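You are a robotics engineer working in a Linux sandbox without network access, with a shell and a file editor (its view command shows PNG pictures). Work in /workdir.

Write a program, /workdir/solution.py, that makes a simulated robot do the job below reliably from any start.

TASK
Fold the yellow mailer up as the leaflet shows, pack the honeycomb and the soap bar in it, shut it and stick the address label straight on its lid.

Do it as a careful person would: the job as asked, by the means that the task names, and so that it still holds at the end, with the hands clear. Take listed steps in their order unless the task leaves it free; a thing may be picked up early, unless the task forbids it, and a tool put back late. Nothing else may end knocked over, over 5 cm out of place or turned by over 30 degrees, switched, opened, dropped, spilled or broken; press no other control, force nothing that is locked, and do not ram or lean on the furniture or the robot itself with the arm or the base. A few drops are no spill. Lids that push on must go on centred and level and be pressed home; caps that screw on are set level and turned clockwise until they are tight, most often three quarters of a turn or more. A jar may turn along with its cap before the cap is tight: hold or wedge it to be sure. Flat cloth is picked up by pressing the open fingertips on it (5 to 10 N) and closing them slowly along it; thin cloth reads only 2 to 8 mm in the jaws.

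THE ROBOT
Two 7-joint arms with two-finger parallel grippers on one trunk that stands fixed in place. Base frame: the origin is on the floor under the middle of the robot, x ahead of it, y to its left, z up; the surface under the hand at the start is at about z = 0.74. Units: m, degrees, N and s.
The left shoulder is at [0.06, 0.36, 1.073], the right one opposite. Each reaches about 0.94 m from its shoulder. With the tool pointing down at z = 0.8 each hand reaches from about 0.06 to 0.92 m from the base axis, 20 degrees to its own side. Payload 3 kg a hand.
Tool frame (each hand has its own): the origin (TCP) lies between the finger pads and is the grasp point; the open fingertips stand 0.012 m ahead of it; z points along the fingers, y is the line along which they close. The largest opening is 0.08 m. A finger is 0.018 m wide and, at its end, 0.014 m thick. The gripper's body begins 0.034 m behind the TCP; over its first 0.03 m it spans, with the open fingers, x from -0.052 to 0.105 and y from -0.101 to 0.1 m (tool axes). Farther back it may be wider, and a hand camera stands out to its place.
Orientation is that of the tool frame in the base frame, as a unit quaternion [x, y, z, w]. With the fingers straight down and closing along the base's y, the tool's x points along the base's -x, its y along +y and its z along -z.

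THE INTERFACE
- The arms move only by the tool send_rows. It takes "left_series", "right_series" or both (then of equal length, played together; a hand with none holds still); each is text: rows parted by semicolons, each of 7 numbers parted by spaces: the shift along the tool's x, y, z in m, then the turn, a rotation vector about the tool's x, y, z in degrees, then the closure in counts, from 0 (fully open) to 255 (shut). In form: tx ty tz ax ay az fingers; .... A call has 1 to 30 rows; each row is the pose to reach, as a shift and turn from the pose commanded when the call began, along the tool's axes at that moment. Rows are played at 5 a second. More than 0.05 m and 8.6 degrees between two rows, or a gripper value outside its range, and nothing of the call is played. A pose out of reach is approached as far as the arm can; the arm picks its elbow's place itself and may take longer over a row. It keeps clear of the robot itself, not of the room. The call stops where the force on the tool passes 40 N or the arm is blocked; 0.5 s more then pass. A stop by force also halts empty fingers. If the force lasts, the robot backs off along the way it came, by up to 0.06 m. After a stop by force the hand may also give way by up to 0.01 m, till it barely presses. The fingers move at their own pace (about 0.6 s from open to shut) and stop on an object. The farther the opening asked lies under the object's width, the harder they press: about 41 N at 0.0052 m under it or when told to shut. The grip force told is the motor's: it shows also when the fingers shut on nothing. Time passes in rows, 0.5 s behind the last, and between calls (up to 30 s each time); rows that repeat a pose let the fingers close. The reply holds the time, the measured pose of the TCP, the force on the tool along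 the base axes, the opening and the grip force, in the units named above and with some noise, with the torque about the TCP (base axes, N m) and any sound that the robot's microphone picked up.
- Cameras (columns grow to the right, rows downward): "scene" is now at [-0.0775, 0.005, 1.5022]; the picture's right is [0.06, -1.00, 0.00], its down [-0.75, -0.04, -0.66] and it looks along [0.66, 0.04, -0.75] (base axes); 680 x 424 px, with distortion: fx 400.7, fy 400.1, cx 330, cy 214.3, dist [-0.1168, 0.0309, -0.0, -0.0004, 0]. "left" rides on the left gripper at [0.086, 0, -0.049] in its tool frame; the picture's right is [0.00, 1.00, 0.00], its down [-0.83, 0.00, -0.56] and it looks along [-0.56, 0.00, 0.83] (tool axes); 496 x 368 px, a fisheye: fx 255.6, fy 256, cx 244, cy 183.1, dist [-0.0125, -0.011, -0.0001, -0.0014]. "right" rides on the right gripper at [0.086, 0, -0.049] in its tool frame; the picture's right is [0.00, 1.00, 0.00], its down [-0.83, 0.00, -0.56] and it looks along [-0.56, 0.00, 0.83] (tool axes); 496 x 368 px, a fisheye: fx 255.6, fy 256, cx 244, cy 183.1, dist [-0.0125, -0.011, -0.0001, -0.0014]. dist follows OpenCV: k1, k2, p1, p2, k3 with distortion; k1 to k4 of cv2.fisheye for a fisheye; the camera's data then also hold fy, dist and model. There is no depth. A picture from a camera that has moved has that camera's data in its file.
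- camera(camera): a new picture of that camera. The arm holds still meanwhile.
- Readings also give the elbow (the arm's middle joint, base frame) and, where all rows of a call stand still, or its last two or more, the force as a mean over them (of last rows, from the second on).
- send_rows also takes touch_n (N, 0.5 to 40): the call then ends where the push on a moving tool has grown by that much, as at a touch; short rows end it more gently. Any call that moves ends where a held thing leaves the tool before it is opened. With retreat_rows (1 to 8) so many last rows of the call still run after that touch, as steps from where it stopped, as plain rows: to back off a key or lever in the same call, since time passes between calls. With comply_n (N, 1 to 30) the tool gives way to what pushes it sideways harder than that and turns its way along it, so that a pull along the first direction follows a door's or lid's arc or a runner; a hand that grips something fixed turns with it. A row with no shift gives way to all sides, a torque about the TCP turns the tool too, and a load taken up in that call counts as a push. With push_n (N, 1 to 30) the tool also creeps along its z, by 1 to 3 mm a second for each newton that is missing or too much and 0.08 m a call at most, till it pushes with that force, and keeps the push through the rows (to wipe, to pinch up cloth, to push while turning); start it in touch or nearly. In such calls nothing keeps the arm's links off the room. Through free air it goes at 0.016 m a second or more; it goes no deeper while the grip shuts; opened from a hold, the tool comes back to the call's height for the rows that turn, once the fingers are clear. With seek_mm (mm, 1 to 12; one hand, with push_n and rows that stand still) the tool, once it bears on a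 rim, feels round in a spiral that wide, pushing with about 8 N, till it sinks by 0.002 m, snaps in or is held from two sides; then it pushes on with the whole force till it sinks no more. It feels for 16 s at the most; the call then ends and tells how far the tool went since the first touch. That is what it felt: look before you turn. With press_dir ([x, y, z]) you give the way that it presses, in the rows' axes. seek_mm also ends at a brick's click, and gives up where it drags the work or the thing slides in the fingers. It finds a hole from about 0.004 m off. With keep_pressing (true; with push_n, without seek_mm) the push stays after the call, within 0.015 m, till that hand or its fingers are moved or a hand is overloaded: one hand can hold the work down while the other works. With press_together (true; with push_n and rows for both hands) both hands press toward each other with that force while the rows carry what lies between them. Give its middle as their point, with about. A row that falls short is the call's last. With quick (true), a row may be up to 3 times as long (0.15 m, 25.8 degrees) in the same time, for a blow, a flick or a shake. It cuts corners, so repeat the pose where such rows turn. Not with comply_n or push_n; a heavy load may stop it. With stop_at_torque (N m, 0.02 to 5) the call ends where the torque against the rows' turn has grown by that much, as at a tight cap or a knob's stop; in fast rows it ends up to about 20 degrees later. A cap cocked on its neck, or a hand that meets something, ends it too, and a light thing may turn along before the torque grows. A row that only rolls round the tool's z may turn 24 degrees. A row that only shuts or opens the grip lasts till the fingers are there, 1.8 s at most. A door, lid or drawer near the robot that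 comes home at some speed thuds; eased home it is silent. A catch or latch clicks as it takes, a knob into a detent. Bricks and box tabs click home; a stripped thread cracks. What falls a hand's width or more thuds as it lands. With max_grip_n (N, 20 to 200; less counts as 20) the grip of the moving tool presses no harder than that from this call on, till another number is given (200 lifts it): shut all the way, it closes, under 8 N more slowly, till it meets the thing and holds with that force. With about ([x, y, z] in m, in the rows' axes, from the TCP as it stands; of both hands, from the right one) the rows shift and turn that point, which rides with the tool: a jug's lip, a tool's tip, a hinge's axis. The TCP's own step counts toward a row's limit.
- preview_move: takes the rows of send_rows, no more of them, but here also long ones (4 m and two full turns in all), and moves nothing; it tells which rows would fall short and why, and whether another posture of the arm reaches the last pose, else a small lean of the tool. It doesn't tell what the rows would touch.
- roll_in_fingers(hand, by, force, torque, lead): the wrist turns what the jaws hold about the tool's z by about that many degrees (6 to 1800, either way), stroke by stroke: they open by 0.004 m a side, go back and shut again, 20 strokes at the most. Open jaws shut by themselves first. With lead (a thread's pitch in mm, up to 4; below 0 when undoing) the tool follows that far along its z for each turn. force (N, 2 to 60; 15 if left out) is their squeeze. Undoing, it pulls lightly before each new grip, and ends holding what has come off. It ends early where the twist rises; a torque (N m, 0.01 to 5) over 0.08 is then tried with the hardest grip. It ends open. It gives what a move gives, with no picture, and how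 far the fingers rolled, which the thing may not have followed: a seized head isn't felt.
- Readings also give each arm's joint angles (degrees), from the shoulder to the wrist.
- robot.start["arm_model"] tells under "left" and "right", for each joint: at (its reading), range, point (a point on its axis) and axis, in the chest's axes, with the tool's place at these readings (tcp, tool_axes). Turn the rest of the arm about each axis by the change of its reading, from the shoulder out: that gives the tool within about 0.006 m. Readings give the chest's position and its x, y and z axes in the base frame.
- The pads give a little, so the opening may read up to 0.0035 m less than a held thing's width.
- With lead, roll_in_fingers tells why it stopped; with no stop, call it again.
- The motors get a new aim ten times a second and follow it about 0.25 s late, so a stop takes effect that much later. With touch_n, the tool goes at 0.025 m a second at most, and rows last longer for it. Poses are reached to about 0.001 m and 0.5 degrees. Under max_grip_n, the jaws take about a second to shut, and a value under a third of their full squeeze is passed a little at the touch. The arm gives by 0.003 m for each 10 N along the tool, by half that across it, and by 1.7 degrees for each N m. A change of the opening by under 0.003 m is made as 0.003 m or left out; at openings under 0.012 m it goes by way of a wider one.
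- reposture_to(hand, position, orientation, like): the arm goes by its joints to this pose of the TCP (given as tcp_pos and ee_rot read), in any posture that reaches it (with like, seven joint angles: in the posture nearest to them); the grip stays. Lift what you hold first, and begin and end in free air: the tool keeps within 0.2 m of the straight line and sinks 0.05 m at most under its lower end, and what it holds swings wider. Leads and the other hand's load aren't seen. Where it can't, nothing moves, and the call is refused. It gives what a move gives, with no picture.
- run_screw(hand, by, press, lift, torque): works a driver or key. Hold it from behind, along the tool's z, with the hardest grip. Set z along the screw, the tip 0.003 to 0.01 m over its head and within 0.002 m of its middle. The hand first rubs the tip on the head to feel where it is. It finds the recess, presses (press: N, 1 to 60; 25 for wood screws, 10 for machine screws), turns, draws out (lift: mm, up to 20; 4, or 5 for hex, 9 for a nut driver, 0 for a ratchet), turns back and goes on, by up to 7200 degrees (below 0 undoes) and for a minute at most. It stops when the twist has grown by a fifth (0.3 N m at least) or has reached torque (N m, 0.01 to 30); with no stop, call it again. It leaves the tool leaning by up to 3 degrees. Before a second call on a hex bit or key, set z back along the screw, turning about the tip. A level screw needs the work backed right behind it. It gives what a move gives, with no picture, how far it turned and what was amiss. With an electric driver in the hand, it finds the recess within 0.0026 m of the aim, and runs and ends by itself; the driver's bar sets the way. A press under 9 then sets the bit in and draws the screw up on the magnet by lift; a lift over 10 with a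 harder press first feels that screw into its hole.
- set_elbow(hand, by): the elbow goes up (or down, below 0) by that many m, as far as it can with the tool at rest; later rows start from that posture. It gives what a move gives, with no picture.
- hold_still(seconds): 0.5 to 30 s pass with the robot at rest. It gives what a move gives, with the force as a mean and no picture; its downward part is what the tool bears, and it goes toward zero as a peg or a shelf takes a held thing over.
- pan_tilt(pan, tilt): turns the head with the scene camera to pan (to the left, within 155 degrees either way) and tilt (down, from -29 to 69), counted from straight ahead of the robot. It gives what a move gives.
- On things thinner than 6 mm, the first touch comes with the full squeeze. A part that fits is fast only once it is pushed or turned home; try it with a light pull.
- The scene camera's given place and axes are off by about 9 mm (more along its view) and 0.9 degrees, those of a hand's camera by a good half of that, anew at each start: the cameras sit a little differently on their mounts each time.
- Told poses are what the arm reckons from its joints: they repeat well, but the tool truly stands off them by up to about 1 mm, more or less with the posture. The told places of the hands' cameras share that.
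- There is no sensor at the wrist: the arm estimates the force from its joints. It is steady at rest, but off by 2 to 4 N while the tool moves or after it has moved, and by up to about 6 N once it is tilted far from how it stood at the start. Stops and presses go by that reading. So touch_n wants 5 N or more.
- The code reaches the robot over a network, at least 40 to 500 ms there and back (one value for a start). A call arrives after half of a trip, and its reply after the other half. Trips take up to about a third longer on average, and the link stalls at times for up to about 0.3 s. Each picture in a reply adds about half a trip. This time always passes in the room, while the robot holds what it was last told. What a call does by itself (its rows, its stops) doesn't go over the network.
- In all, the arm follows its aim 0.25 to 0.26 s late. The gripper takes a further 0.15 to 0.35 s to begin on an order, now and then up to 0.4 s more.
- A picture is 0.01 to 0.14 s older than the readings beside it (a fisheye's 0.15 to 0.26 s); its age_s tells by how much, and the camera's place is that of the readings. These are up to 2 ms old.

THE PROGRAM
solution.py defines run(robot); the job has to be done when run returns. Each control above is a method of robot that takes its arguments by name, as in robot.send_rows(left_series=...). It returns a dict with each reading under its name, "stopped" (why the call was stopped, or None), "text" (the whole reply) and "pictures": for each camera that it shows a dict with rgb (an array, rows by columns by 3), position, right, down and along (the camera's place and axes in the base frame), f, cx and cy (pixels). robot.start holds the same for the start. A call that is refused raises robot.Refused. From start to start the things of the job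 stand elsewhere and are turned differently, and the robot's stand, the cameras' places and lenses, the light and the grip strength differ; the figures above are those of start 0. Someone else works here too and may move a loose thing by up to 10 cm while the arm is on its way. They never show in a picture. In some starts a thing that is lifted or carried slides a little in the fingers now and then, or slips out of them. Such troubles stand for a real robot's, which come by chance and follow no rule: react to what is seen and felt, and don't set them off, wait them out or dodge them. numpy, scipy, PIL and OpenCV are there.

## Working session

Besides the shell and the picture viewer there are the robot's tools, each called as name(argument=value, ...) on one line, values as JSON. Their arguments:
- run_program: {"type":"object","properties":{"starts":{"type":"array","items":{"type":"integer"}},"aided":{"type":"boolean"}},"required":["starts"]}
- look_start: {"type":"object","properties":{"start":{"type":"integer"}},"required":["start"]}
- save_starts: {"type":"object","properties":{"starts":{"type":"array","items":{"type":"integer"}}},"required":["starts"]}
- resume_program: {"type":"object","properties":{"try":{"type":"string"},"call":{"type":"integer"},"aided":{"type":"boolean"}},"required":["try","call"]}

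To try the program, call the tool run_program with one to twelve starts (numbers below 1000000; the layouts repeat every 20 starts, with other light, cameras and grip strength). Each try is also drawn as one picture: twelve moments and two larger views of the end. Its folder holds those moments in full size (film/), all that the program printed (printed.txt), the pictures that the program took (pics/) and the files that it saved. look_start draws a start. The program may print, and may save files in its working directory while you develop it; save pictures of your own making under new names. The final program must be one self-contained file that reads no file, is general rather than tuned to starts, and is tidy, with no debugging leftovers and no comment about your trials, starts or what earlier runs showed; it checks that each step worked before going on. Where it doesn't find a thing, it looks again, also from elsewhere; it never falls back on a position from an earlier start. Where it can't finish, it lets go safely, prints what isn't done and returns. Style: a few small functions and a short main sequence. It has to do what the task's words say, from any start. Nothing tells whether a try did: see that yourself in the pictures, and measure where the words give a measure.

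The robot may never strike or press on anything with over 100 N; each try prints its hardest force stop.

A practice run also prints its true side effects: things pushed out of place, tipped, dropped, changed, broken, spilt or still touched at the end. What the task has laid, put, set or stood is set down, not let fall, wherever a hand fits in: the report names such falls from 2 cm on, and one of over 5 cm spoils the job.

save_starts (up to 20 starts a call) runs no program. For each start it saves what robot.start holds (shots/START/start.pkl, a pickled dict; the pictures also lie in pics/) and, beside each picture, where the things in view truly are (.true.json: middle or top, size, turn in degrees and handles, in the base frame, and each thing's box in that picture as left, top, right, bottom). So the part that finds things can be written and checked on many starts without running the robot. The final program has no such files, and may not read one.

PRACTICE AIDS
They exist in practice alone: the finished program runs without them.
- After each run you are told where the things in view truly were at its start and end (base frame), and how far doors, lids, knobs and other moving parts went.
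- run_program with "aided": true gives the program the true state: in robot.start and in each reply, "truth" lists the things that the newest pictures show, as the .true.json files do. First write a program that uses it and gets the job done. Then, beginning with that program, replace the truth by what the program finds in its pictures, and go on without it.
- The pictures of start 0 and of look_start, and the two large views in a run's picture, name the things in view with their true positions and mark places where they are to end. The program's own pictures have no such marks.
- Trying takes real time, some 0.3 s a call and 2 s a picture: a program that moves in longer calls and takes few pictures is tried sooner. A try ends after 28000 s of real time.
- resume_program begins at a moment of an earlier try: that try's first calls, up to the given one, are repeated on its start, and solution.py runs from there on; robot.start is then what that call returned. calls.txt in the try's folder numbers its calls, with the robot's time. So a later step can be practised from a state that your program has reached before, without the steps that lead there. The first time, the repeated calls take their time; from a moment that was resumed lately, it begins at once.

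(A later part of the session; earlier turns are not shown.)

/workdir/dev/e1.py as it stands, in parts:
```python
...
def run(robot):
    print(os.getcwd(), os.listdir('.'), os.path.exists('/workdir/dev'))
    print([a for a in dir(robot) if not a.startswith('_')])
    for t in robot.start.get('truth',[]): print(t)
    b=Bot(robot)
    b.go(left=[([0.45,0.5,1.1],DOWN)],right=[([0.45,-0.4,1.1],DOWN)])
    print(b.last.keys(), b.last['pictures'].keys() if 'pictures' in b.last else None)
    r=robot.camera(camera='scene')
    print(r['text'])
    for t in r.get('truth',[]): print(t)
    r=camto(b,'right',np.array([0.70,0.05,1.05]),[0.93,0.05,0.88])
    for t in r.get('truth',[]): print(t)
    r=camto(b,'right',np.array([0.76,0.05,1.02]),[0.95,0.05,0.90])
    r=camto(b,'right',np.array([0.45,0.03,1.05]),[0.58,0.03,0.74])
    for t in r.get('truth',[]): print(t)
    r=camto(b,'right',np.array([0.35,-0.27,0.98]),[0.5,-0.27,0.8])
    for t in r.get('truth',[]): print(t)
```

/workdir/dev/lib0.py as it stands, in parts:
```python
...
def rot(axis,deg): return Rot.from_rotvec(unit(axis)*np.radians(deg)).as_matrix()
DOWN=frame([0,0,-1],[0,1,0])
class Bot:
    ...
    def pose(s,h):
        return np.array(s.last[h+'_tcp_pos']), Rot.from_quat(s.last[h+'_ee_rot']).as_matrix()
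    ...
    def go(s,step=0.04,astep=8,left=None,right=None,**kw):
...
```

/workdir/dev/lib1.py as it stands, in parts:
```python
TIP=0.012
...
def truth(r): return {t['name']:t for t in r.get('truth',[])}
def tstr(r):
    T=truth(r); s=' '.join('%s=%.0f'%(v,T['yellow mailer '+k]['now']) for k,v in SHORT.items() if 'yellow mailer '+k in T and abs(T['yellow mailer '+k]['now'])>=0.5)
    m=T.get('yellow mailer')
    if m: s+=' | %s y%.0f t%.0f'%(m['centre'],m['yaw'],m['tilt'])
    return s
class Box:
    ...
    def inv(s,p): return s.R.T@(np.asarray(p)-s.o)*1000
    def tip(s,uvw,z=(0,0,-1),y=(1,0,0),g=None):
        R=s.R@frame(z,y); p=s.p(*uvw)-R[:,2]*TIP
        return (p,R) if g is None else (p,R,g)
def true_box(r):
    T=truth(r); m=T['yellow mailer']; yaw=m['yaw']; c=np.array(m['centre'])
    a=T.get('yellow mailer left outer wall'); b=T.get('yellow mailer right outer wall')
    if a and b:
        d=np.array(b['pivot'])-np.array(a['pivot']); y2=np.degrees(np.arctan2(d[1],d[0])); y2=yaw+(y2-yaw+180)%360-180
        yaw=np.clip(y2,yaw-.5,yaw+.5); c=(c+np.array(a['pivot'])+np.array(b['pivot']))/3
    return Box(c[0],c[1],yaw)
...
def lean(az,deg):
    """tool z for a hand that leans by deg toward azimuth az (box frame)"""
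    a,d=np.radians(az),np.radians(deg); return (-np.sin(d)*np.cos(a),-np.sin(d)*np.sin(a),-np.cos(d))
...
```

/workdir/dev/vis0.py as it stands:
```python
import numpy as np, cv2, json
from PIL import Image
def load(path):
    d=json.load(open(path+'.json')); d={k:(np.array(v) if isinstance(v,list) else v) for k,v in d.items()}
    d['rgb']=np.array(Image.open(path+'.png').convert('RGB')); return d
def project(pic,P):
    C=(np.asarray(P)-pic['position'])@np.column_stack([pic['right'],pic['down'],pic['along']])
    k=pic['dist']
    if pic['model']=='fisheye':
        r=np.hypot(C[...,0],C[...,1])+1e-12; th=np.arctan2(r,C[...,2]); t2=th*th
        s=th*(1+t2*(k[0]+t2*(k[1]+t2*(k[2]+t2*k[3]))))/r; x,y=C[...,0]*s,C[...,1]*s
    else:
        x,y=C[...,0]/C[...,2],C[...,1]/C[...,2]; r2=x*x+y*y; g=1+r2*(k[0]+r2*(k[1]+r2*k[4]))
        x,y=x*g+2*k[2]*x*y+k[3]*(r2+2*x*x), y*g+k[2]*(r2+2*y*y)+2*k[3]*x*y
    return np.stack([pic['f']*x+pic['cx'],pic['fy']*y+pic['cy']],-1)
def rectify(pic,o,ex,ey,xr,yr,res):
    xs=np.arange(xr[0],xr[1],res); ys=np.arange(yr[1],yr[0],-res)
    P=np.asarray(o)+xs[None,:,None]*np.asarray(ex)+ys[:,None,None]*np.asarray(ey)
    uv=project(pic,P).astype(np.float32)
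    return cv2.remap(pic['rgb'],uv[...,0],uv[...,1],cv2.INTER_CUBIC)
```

View /tmp/a.png

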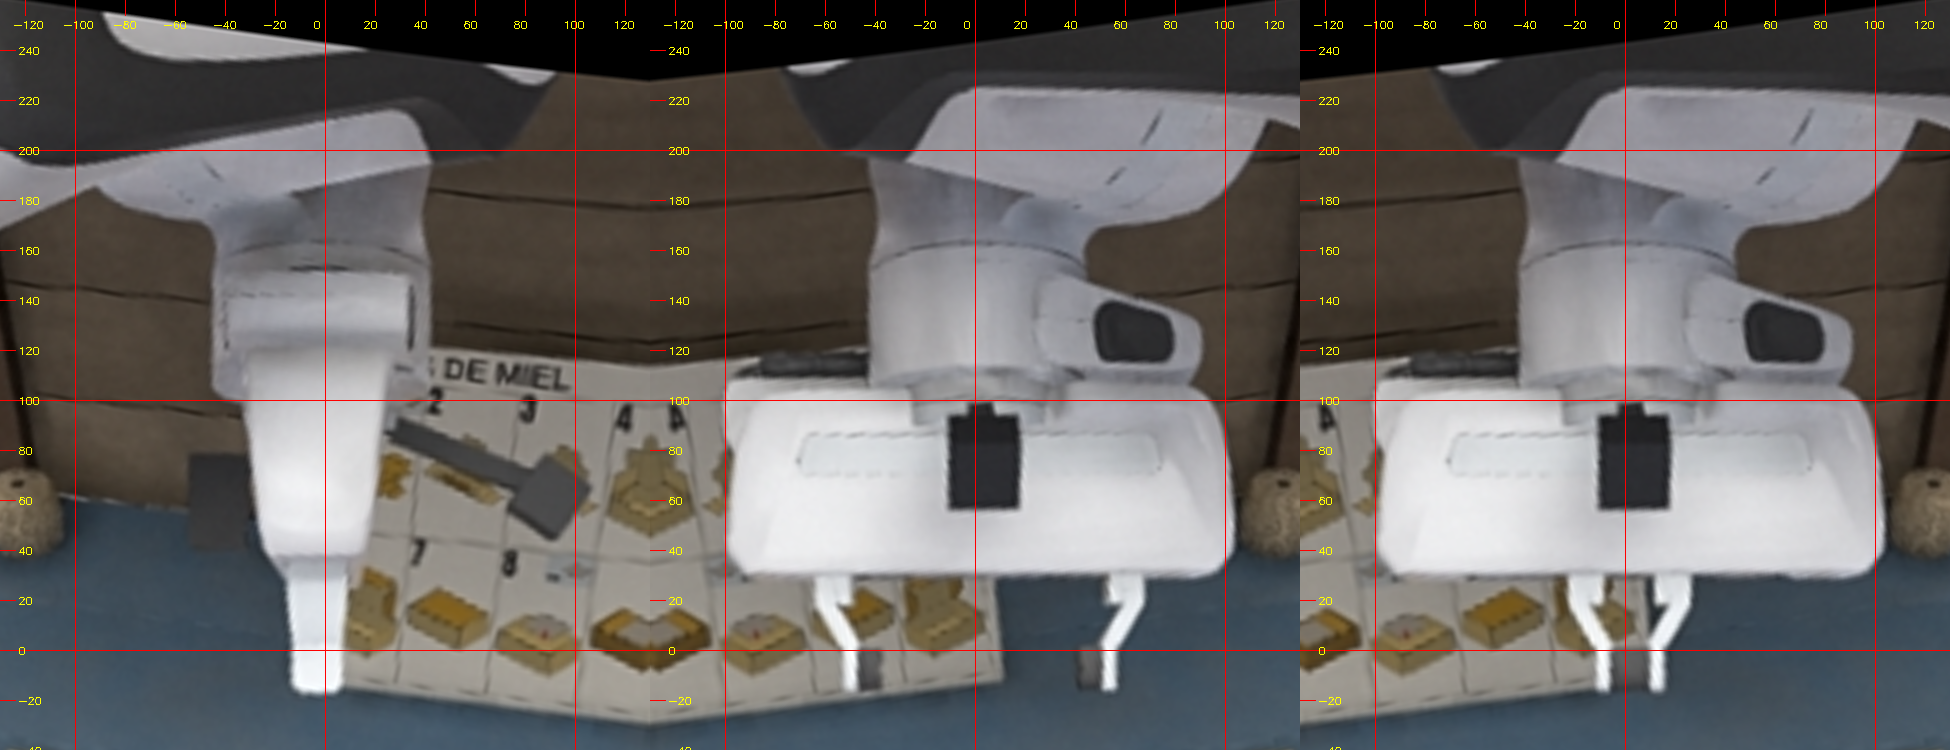

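```bash
cd /workdir
cat > dev/e3.py <<'EOF'
def run(robot):
    b=Bot(robot)
    b.go(left=[([0.45,0.45,1.0],DOWN)],right=[([0.45,-0.4,1.0],DOWN)])
    r=robot.camera(camera='scene'); B=true_box(r); print(B.o,B.yaw)
    def sh(tag):
        m=truth(b.last)['yellow mailer']; p,R=b.pose('left')
        print(tag,'tip',np.round(B.inv(p+R[:,2]*TIP),1).tolist(),'F',np.round(B.R.T@b.last['left_contact_force'],1).tolist(),'box',np.round(B.inv(m['centre'])[:2]).tolist(),m['yaw'])
    for name,z,y,c,w in (('vert',(0,0,-1),(0,-1,0),(0,20),-4),('leanx',lean(-90,20),(1,0,0),(0,20),-1),('leany',lean(-90,20),(0,-1,0),(0,20),1),('table',(0,0,-1),(0,-1,0),(0,-180),-7)):
        b.go(left=[B.tip((*c,40),z=z,y=y,g=255),B.tip((*c,12),z=z,y=y)]); sh(name+' free')
        b.go(step=0.003,left=[B.tip((*c,w),z=z,y=y)]); sh('press')
        for st in (0.001,0.006):
            for d in ((0,-20),(0,0),(20,0),(0,0)):
                b.go(step=st,left=[B.tip((c[0]+d[0],c[1]+d[1],w),z=z,y=y)]); sh('%g %s'%(st,d))
        b.go(left=[B.tip((*c,40),z=z,y=y)])
EOF
cat dev/lib0.py dev/lib1.py dev/e3.py > solution.py
```

```text
(no output)
```

run_program(starts=[18], aided=true)

```text
start 18: the program ran to its end; ended at 121 s after 49 calls; force stops 4, the hardest at 101 N; side effects: none; picture: runs/009_start18/film.png
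truly, at the start (base frame, m): yellow mailer middle [0.451, 0.048, 0.741], turned -178.0 degrees; honeycomb middle [0.433, 0.37, 0.75], turned -77.0 degrees; yellow mailer inside top [0.452, 0.044, 0.743], turned -178.0 degrees; soap bar middle [0.575, 0.395, 0.749], turned -177.0 degrees; address label middle [0.498, -0.377, 0.815], turned -100.0 degrees; yellow mailer left lid wing middle [0.557, -0.135, 0.741], turned to 0.0 degrees (shut 90.0, open 0.0); yellow mailer left back ear middle [0.566, -0.041, 0.741], turned to 0.0 degrees (shut 90.0, open 0.0); yellow mailer lid middle [0.457, -0.137, 0.741], turned to -0.0 degrees (shut 90.0, open 0.0); yellow mailer back wall middle [0.454, -0.045, 0.741], turned to -0.0 degrees (shut 90.0, open 0.0); yellow mailer tuck flap middle [0.459, -0.224, 0.741], turned to -0.0 degrees (shut 90.0, open 0.0); yellow mailer left outer wall middle [0.571, 0.051, 0.741], turned to 0.0 degrees (shut 90.0, open 0.0); yellow mailer left wall top middle [0.606, 0.052, 0.741], turned to 0.0 degrees (shut 90.0, open 0.0); yellow mailer front wall middle [0.449, 0.14, 0.741], turned to 0.0 degrees (shut 90.0, open 0.0); yellow mailer right lid wing middle [0.356, -0.141, 0.741], turned to 0.0 degrees (shut 90.0, open 0.0); yellow mailer left inner wall middle [0.641, 0.053, 0.741], turned to 0.0 degrees (shut 90.0, open 0.0); yellow mailer right back ear middle [0.342, -0.047, 0.741], turned to 0.0 degrees (shut 90.0, open 0.0)
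truly, at the end (base frame, m): yellow mailer middle [0.453, 0.042, 0.742], turned -175.0 degrees; honeycomb middle [0.433, 0.37, 0.75], turned -77.0 degrees; yellow mailer inside top [0.454, 0.038, 0.743], turned -175.0 degrees; soap bar middle [0.575, 0.395, 0.749], turned -177.0 degrees; address label middle [0.498, -0.377, 0.815], turned -100.0 degrees; yellow mailer front wall middle [0.446, 0.134, 0.742], turned to 0.0 degrees (shut 90.0, open 0.0); yellow mailer left front ear middle [0.558, 0.142, 0.742], turned to 0.0 degrees (shut 90.0, open 0.0); yellow mailer right front ear middle [0.334, 0.124, 0.742], turned to 0.0 degrees (shut 90.0, open 0.0); yellow mailer left outer wall middle [0.573, 0.051, 0.742], turned to 0.0 degrees (shut 90.0, open 0.0); yellow mailer right outer wall middle [0.334, 0.032, 0.742], turned to 0.0 degrees (shut 90.0, open 0.0); label feeder middle [0.531, -0.383, 0.777], turned -100.0 degrees; yellow mailer left wall top middle [0.608, 0.054, 0.742], turned to 0.0 degrees (shut 90.0, open 0.0); yellow mailer right wall top middle [0.299, 0.029, 0.742], turned to -0.0 degrees (shut 90.0, open 0.0); yellow mailer left inner wall middle [0.642, 0.057, 0.742], turned to -0.0 degrees (shut 90.0, open 0.0); yellow mailer right inner wall middle [0.265, 0.026, 0.742], turned to -0.0 degrees (shut 90.0, open 0.0); yellow mailer back wall middle [0.461, -0.051, 0.741], turned to -0.0 degrees (shut 90.0, open 0.0)
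truly, parts that move: yellow mailer left lid wing turns from 90 (shut) to 0 (open) degrees: 0 at the start, 0 to 0 on the way, 0 at the end; yellow mailer left back ear turns from 90 (shut) to 0 (open) degrees: 0 at the start, 0 to 0 on the way, 0 at the end; yellow mailer lid turns from 90 (shut) to 0 (open) degrees: -0 at the start, -0 to -0 on the way, 0 at the end; yellow mailer back wall turns from 90 (shut) to 0 (open) degrees: -0 at the start, -0 to -0 on the way, -0 at the end; yellow mailer tuck flap turns from 90 (shut) to 0 (open) degrees: -0 at the start, -0 to -0 on the way, -0 at the end; yellow mailer left outer wall turns from 90 (shut) to 0 (open) degrees: 0 at the start, 0 to 0 on the way, 0 at the end; yellow mailer left wall top turns from 90 (shut) to 0 (open) degrees: 0 at the start, 0 to 0 on the way, 0 at the end; yellow mailer front wall turns from 90 (shut) to 0 (open) degrees: 0 at the start, 0 to 0 on the way, 0 at the end
.0
0.006 (20, 0) tip [15.5, 21.2, 3.4] F [-5.5, -1.1, 14.7] box [12.0, 3.0] -177.0
0.006 (0, 0) tip [1.6, 23.1, 3.6] F [6.2, 0.7, 17.0] box [-1.0, 4.0] -178.0
leanx free tip [-0.1, 20.3, 11.9] F [-0.1, 0.5, -0.3] box [-2.0, 4.0] -178.0
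press tip [0.2, 20.6, 6.2] F [6.2, -0.7, 17.7] box [-2.0, 4.0] -178.0
0.001 (0, -20) tip [-0.9, 3.1, 6.3] F [3.6, 6.3, 17.6] box [-3.0, -12.0] -178.0
0.001 (0, 0) tip [-2.0, 17.7, 6.4] F [3.5, -6.5, 17.2] box [-5.0, 2.0] -178.0
0.001 (20, 0) tip [15.5, 19.8, 6.4] F [-5.1, 0.1, 13.5] box [11.0, 4.0] -177.0
0.001 (0, 0) tip [1.3, 21.2, 6.3] F [8.0, 0.3, 18.9] box [-2.0, 6.0] -177.0
0.006 (0, -20) tip [-1.2, 3.6, 6.1] F [0.5, 7.3, 13.4] box [-4.0, -11.0] -177.0
0.006 (0, 0) tip [-1.7, 17.3, 6.2] F [3.0, -5.9, 17.4] box [-5.0, 2.0] -177.0
0.006 (20, 0) tip [15.1, 20.3, 6.3] F [-5.5, 0.8, 13.6] box [11.0, 5.0] -176.0
0.006 (0, 0) tip [1.3, 20.9, 6.3] F [7.9, -0.3, 17.2] box [-3.0, 6.0] -177.0
leany free tip [0.1, 20.5, 11.7] F [0.7, 1.0, 0.1] box [-3.0, 6.0] -177.0
press tip [-0.1, 20.0, 6.5] F [3.6, -1.8, 14.2] box [-3.0, 6.0] -177.0
0.001 (0, -20) tip [-0.9, 3.2, 6.5] F [2.4, 6.3, 12.9] box [-3.0, -11.0] -177.0
0.001 (0, 0) tip [-1.1, 18.6, 6.3] F [1.6, -5.2, 12.2] box [-4.0, 4.0] -176.0
0.001 (20, 0) tip [16.2, 20.2, 6.6] F [-4.3, 0.5, 13.2] box [13.0, 6.0] -175.0
0.001 (0, 0) tip [1.8, 21.0, 6.3] F [7.3, 0.2, 13.3] box [-1.0, 7.0] -176.0
0.006 (0, -20) tip [-0.9, 2.7, 6.5] F [1.2, 8.1, 13.2] box [-3.0, -11.0] -176.0
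0.006 (0, 0) tip [-1.2, 18.1, 6.5] F [1.3, -4.1, 11.7] box [-4.0, 4.0] -176.0
0.006 (20, 0) tip [15.9, 20.2, 6.8] F [-5.2, -0.1, 11.6] box [12.0, 7.0] -175.0
0.006 (0, 0) tip [1.2, 20.7, 6.6] F [6.6, 0.1, 12.8] box [-2.0, 7.0] -175.0
table free tip [0.3, -180.1, 12.5] F [-0.6, 0.6, -0.8] box [-2.0, 6.0] -175.0
press tip [0.3, -180.1, 0.6] F [4.4, -1.6, 19.4] box [-2.0, 6.0] -175.0
0.001 (0, -20) tip [-1.5, -192.3, 0.5] F [2.3, 19.9, 18.1] box [-2.0, 6.0] -175.0
0.001 (0, 0) tip [-1.5, -186.9, 0.5] F [2.7, -20.0, 20.4] box [-2.0, 6.0] -175.0
0.001 (20, 0) tip [11.5, -180.7, 0.8] F [-14.4, -4.3, 15.7] box [-2.0, 6.0] -175.0
0.001 (0, 0) tip [10.2, -180.8, 1.2] F [-0.3, 0.6, 1.0] box [-2.0, 6.0] -175.0
0.006 (0, -20) tip [9.2, -186.2, 0.5] F [0.2, 1.8, -0.6] box [-2.0, 6.0] -175.0
0.006 (0, 0) tip [5.2, -183.3, 0.7] F [-0.6, 0.5, -0.8] box [-2.0, 6.0] -175.0
0.006 (20, 0) tip [11.5, -181.0, 0.9] F [-14.4, -2.6, 15.5] box [-2.0, 6.0] -175.0
0.006 (0, 0) tip [6.3, -180.5, 0.7] F [-0.4, 0.7, 0.9] box [-2.0, 6.0] -175.0
```

```bash
cd /workdir; head -12 runs/009_start18/printed.txt
```

```text
[0.451 0.048 0.74 ] -178.0
vert free tip [-0.4, 20.6, 11.8] F [-1.9, -0.0, -0.2] box [0.0, 0.0] -178.0
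press tip [-0.2, 20.3, 3.3] F [3.2, -4.1, 18.0] box [-1.0, 0.0] -178.0
0.001 (0, -20) tip [-0.4, 5.4, 3.5] F [3.1, 6.0, 15.6] box [-1.0, -13.0] -178.0
0.001 (0, 0) tip [-1.7, 19.4, 3.4] F [1.3, -8.2, 19.6] box [-3.0, -1.0] -178.0
0.001 (20, 0) tip [16.2, 21.6, 3.4] F [-5.5, -0.9, 14.2] box [13.0, 3.0] -178.0
0.001 (0, 0) tip [1.8, 22.3, 3.4] F [6.4, 0.7, 17.3] box [0.0, 4.0] -178.0
0.006 (0, -20) tip [-1.0, 5.3, 3.4] F [0.7, 7.5, 14.7] box [-3.0, -12.0] -178.0
0.006 (0, 0) tip [-1.9, 18.7, 3.6] F [1.6, -8.2, 20.0] box [-4.0, 0.0] -178.0
0.006 (20, 0) tip [15.5, 21.2, 3.4] F [-5.5, -1.1, 14.7] box [12.0, 3.0] -177.0
0.006 (0, 0) tip [1.6, 23.1, 3.6] F [6.2, 0.7, 17.0] box [-1.0, 4.0] -178.0
leanx free tip [-0.1, 20.3, 11.9] F [-0.1, 0.5, -0.3] box [-2.0, 4.0] -178.0
```

```bash
cd /workdir; cat > /tmp/t.py <<'EOF'
import sys,pickle; sys.path.insert(0,'dev')
from vis0 import *
ims=[]
for s in range(20):
    d=pickle.load(open(f'shots/{s}/start.pkl','rb')); p=d['pictures']['scene']
    im=rectify(p,[0,0,0.74],[0,-1,0],[1,0,0],(-.8,.8),(0.15,1.25),0.004)
    for y in (-.6,-.4,-.2,0,.2,.4,.6): X=int((y+.8)/.004); cv2.line(im,(X,0),(X,275),(255,255,255) if y else (255,0,0),1)
    for x in (.2,.4,.6,.8,1.0,1.2): Y=int((1.25-x)/.004); cv2.line(im,(0,Y),(400,Y),(255,255,255) if x!=.6 else (255,0,0),1)
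    cv2.putText(im,str(s),(5,20),0,0.7,(0,255,0),2); ims.append(im[:275,:400])
Image.fromarray(np.vstack([np.hstack(ims[i:i+5]) for i in range(0,20,5)])).save('/tmp/a.png')
EOF
python3 /tmp/t.py
```

```text
(no output)
```

View /tmp/a.png

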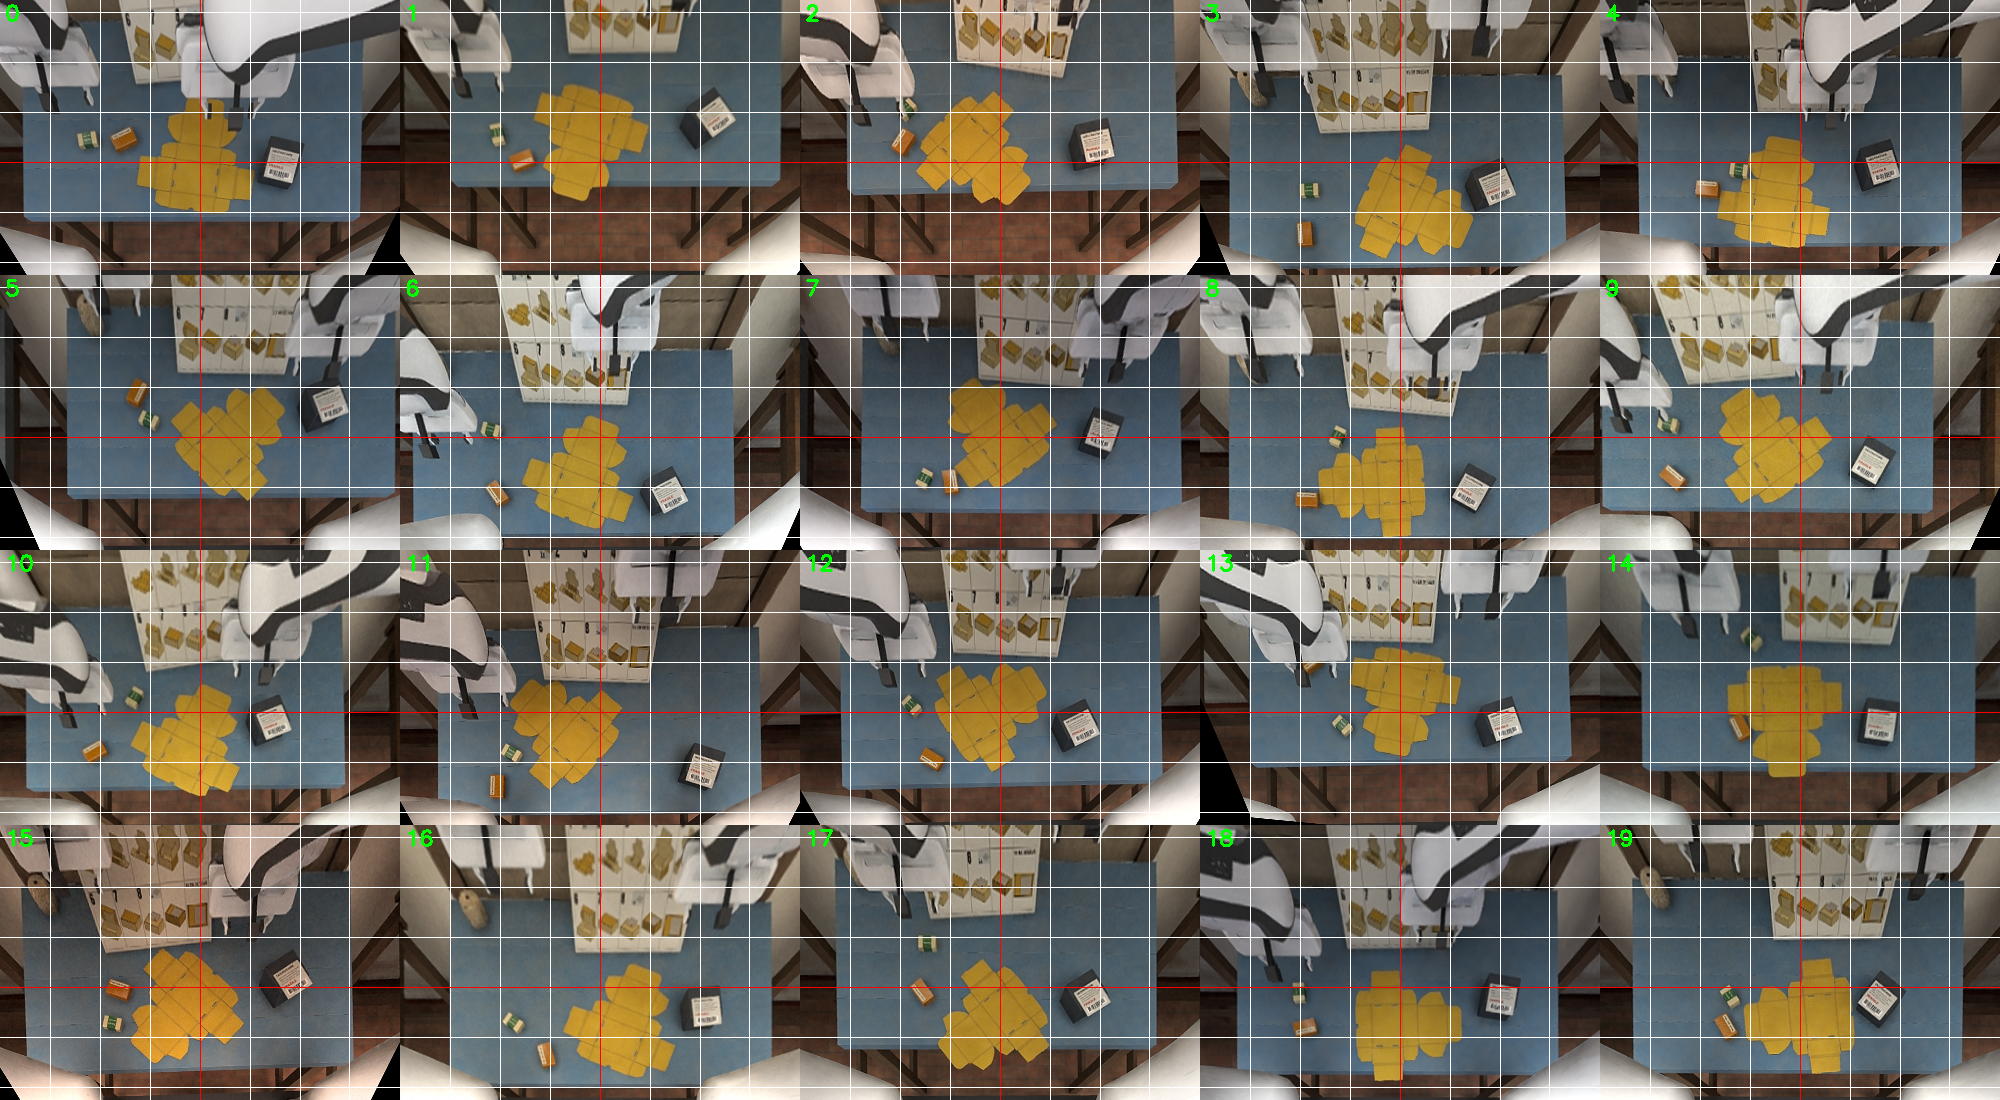

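```bash
cd /workdir
cat >> dev/lib1.py <<'EOF'
def sind(a): return np.sin(np.radians(a))
def cosd(a): return np.cos(np.radians(a))
def hand(az,lam,cam=0):
    """tool axes in the box frame: leaning lam toward azimuth az, camera turned cam from that side"""
    d=np.array([cosd(az),sind(az),0]); z=np.array(lean(az,lam)); x=d*cosd(lam)-np.array([0,0,1])*sind(lam)
    x=rot(-z,cam)@x
    return np.column_stack([x,np.cross(z,x),z])
def at(B,pt,H,off=(0,0,12),g=None):
    R=B.R@H; p=B.p(*pt)-R@np.array(off)/1000
    return (p,R) if g is None else (p,R,g)
def where(b,B,h,off=(0,0,12)):
    p,R=b.pose(h); return B.inv(p+R@np.array(off)/1000)
def sh(b,B,tag):
    r=b.last; s='%-7s'%tag
    for h in ('left','right'):
        p,R=b.pose(h); s+=' %s e%s F%s'%(h[0],np.round(B.R.T@(p-b.cmd[h][0])*1000).astype(int).tolist(),np.round(B.R.T@np.array(r[h+'_contact_force'])).astype(int).tolist())
    print(s.replace(', ',','),tstr(r))
    ex=[l for l in r['text'].split('\n') if not any(l.startswith(k) for k in ('t:','left_','right_','chest','head','left joints allow','right joints allow'))]
    if ex: print('      !',' / '.join(ex)[:300])
EOF
cat > dev/e4.py <<'EOF'
def run(robot):
    b=Bot(robot)
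    b.go(left=[([0.45,0.45,1.0],DOWN)],right=[([0.45,-0.4,1.0],DOWN)])
    r=robot.camera(camera='scene'); B=true_box(r); print(B.o,B.yaw)
    HL=hand(90,20); low=(9,0,12); E=(-9,0,12)
    b.go(left=[at(B,(0,30,150),HL,low,255),at(B,(0,30,12),HL,low)],right=[at(B,(25,-132,150),hand(-90,0),E,255),at(B,(25,-132,8),hand(-90,0),E)]); sh(b,B,'above')
    b.go(step=0.0015,right=[at(B,(25,-132,-5),hand(-90,0),E)],touch_n=5)
    W=where(b,B,'right')[2]; print('table',W); W+=0.3
    b.go(step=0.003,left=[at(B,(0,30,-5),HL,low)],right=[at(B,(25,-132,W),hand(-90,0),E)]); sh(b,B,'hold')
    D=7
    b.go(step=0.002,right=[at(B,(25,-123.5+D,W),hand(-90,0),E)]); sh(b,B,'push')
    for a in (5,10,20,30,45,60):
        b.go(step=0.002,right=[at(B,(25,-61.5-62*cosd(a)+D*(1-a/120),W+60*sind(a)),hand(-90,0),E)]); sh(b,B,'a%d'%a)
    b.go(step=0.005,right=[at(B,(25,-130,45),hand(-90,0),E)]); sh(b,B,'back')
    H=hand(-90,20)
    def pt(a):
        # tip edge when the wall stands at a
        e=np.array([25,-61.5-62*cosd(a)-1.5*sind(a),1.5+62*sind(a)-1.5*cosd(a)])
        if a<70: return e+12*H[:,2]
        return np.array([25,-61.5-50*cosd(a)-1.5*sind(a),1.5+50*sind(a)-1.5*cosd(a)])
    b.go(step=0.005,right=[at(B,pt(35)+[0,-10,0],H,E)]); sh(b,B,'under')
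    cur=35
    for top in (70,90,105,115,125):
        b.go(step=0.005,right=[at(B,pt(a),H,E) for a in range(cur,top+1,5)]); sh(b,B,'to%d'%top)
        cur=top-45
        b.go(step=0.005,right=[at(B,pt(a),H,E) for a in range(top,cur-1,-5)]); sh(b,B,'rel')
        if top==90: robot.camera(camera='scene')
    for i in range(2): b.last=robot.hold_still(seconds=10); sh(b,B,'wait')
    b.go(right=[at(B,(25,-130,150),H,E)],left=[at(B,(0,30,150),HL,low)]); sh(b,B,'off')
EOF
cat dev/lib0.py dev/lib1.py dev/e4.py > solution.py
```

```text
(no output)
```

run_program(starts=[8], aided=true)

```text
start 8: the program ran to its end; ended at 92 s after 29 calls; force stops 1, the hardest at 40 N; side effects: none; picture: runs/010_start8/film.png
truly, at the start (base frame, m): yellow mailer middle [0.436, 0.03, 0.741], turned 4.0 degrees; honeycomb middle [0.359, 0.374, 0.75], turned 87.0 degrees; yellow mailer inside top [0.435, 0.034, 0.743], turned 4.0 degrees; soap bar middle [0.613, 0.251, 0.749], turned -25.0 degrees; address label middle [0.349, -0.254, 0.815], turned -120.0 degrees; yellow mailer front wall middle [0.442, -0.062, 0.741], turned to 0.0 degrees (shut 90.0, open 0.0); yellow mailer right front ear middle [0.554, -0.054, 0.741], turned to -0.0 degrees (shut 90.0, open 0.0); yellow mailer right outer wall middle [0.555, 0.038, 0.741], turned to 0.0 degrees (shut 90.0, open 0.0); yellow mailer tuck flap middle [0.418, 0.302, 0.741], turned to -0.0 degrees (shut 90.0, open 0.0); yellow mailer right lid wing middle [0.524, 0.222, 0.741], turned to 0.0 degrees (shut 90.0, open 0.0); yellow mailer left front ear middle [0.329, -0.068, 0.741], turned to -0.0 degrees (shut 90.0, open 0.0); yellow mailer right wall top middle [0.59, 0.04, 0.741], turned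 to 0.0 degrees (shut 90.0, open 0.0); yellow mailer lid middle [0.424, 0.214, 0.741], turned to -0.0 degrees (shut 90.0, open 0.0); yellow mailer right inner wall middle [0.625, 0.042, 0.741], turned to 0.0 degrees (shut 90.0, open 0.0); label feeder middle [0.378, -0.271, 0.777], turned -120.0 degrees; yellow mailer left outer wall middle [0.316, 0.023, 0.741], turned to -0.0 degrees (shut 90.0, open 0.0)
truly, at the end (base frame, m): yellow mailer middle [0.437, 0.034, 0.742], turned 4.0 degrees; honeycomb middle [0.358, 0.377, 0.75], turned 88.0 degrees; yellow mailer inside top [0.437, 0.038, 0.743], turned 4.0 degrees; soap bar middle [0.613, 0.251, 0.749], turned -25.0 degrees; address label middle [0.349, -0.254, 0.815], turned -120.0 degrees; yellow mailer front wall middle [0.444, -0.059, 0.742], turned to 0.8 degrees (shut 90.0, open 0.0); yellow mailer back wall middle [0.43, 0.126, 0.741], turned to -0.0 degrees (shut 90.0, open 0.0); yellow mailer right front ear middle [0.556, -0.05, 0.742], turned to 0.0 degrees (shut 90.0, open 0.0); yellow mailer left outer wall middle [0.317, 0.025, 0.742], turned to 0.0 degrees (shut 90.0, open 0.0); yellow mailer right outer wall middle [0.557, 0.042, 0.742], turned to 0.0 degrees (shut 90.0, open 0.0); yellow mailer left back ear middle [0.318, 0.117, 0.742], turned to 0.0 degrees (shut 90.0, open 0.0); yellow mailer right back ear middle [0.543, 0.133, 0.742], turned to 0.0 degrees (shut 90.0, open 0.0); yellow mailer left front ear middle [0.332, -0.066, 0.742], turned to 0.0 degrees (shut 90.0, open 0.0); label feeder middle [0.378, -0.271, 0.777], turned -120.0 degrees; yellow mailer left wall top middle [0.283, 0.022, 0.742], turned to -0.0 degrees (shut 90.0, open 0.0); yellow mailer right wall top middle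 [0.591, 0.045, 0.742], turned to -0.0 degrees (shut 90.0, open 0.0)
truly, parts that move: yellow mailer front wall turns from 90 (shut) to 0 (open) degrees: 0 at the start, 0 to 3.6 on the way, 0.8 at the end; yellow mailer right front ear turns from 90 (shut) to 0 (open) degrees: -0 at the start, -0 to -0 on the way, 0 at the end; yellow mailer right outer wall turns from 90 (shut) to 0 (open) degrees: 0 at the start, 0 to 0 on the way, 0 at the end; yellow mailer tuck flap turns from 90 (shut) to 0 (open) degrees: -0 at the start, -0 to -0 on the way, -0 at the end; yellow mailer right lid wing turns from 90 (shut) to 0 (open) degrees: 0 at the start, 0 to 0 on the way, 0 at the end; yellow mailer left front ear turns from 90 (shut) to 0 (open) degrees: -0 at the start, -0 to -0 on the way, 0 at the end; yellow mailer right wall top turns from 90 (shut) to 0 (open) degrees: 0 at the start, 0 to 0 on the way, -0 at the end; yellow mailer lid turns from 90 (shut) to 0 (open) degrees: -0 at the start, -0 to -0 on the way, 0 at the end
 measured one
a20     l e[0,0,0] F[-1,-1,2] r e[-1,0,0] F[0,0,1] F=1 | [0.436, 0.034, 0.741] y4 t0
      ! stops so far: 1, the hardest at 40 N
a30     l e[0,0,0] F[-1,0,2] r e[-1,0,0] F[0,0,0] F=1 | [0.436, 0.034, 0.741] y4 t0
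      ! stops so far: 1, the hardest at 40 N
a45     l e[0,0,0] F[-1,0,2] r e[-1,-1,0] F[0,0,1] F=1 | [0.437, 0.034, 0.741] y4 t0
      ! stops so far: 1, the hardest at 40 N
a60     l e[0,0,0] F[0,0,2] r e[0,0,0] F[0,0,1] F=1 | [0.437, 0.034, 0.741] y4 t0
      ! stops so far: 1, the hardest at 40 N
back    l e[0,0,0] F[0,0,2] r e[-1,-1,0] F[0,1,1] F=1 | [0.437, 0.034, 0.741] y4 t0
      ! stops so far: 1, the hardest at 40 N
under   l e[0,0,0] F[-2,0,4] r e[-1,0,0] F[-1,0,1] F=1 | [0.437, 0.034, 0.741] y4 t0
      ! stops so far: 1, the hardest at 40 N
to70    l e[0,0,0] F[-1,0,2] r e[-1,-1,0] F[-1,-2,0] F=1 | [0.437, 0.034, 0.741] y4 t0
      ! stops so far: 1, the hardest at 40 N
rel     l e[0,0,0] F[-1,0,2] r e[-1,0,0] F[-1,-1,2] F=1 | [0.437, 0.034, 0.741] y4 t0
      ! stops so far: 1, the hardest at 40 N
to90    l e[0,0,0] F[0,-2,1] r e[-1,-1,-1] F[-2,-1,1] F=1 | [0.437, 0.034, 0.742] y4 t0
      ! stops so far: 1, the hardest at 40 N
rel     l e[0,0,0] F[-1,-1,2] r e[0,0,0] F[-3,-2,1] F=1 | [0.437, 0.034, 0.741] y4 t0
      ! stops so far: 1, the hardest at 40 N
to105   l e[0,0,0] F[0,-1,1] r e[-1,0,0] F[-1,0,0] F=1 | [0.437, 0.034, 0.741] y4 t0
      ! stops so far: 1, the hardest at 40 N
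rel     l e[0,0,0] F[0,-1,2] r e[-1,-1,1] F[-1,1,1] F=1 | [0.437, 0.034, 0.741] y4 t0
      ! stops so far: 1, the hardest at 40 N
to115   l e[0,0,0] F[-2,-1,2] r e[-1,-1,0] F[-1,-1,0] F=1 | [0.437, 0.034, 0.741] y4 t0
      ! stops so far: 1, the hardest at 40 N
rel     l e[0,0,0] F[-1,-1,2] r e[-1,-1,0] F[-1,0,1] F=1 | [0.437, 0.034, 0.741] y4 t0
      ! stops so far: 1, the hardest at 40 N
to125   l e[0,0,0] F[-1,-1,2] r e[-1,-1,0] F[-2,-1,0] F=1 | [0.437, 0.034, 0.741] y4 t0
      ! stops so far: 1, the hardest at 40 N
rel     l e[0,0,0] F[-1,0,2] r e[-1,0,0] F[-1,1,0] F=1 | [0.437, 0.034, 0.741] y4 t0
      ! stops so far: 1, the hardest at 40 N
wait    l e[0,0,0] F[-1,-1,2] r e[-1,0,0] F[-1,1,0] F=1 | [0.437, 0.034, 0.741] y4 t0
      ! stops so far: 1, the hardest at 40 N
wait    l e[0,0,0] F[-1,-1,2] r e[-1,0,0] F[-1,1,0] F=1 | [0.437, 0.034, 0.741] y4 t0
      ! stops so far: 1, the hardest at 40 N
off     l e[0,0,0] F[-1,0,-2] r e[-1,-1,0] F[-2,-1,0] F=1 | [0.437, 0.034, 0.742] y4 t0
      ! stops so far: 1, the hardest at 40 N
```

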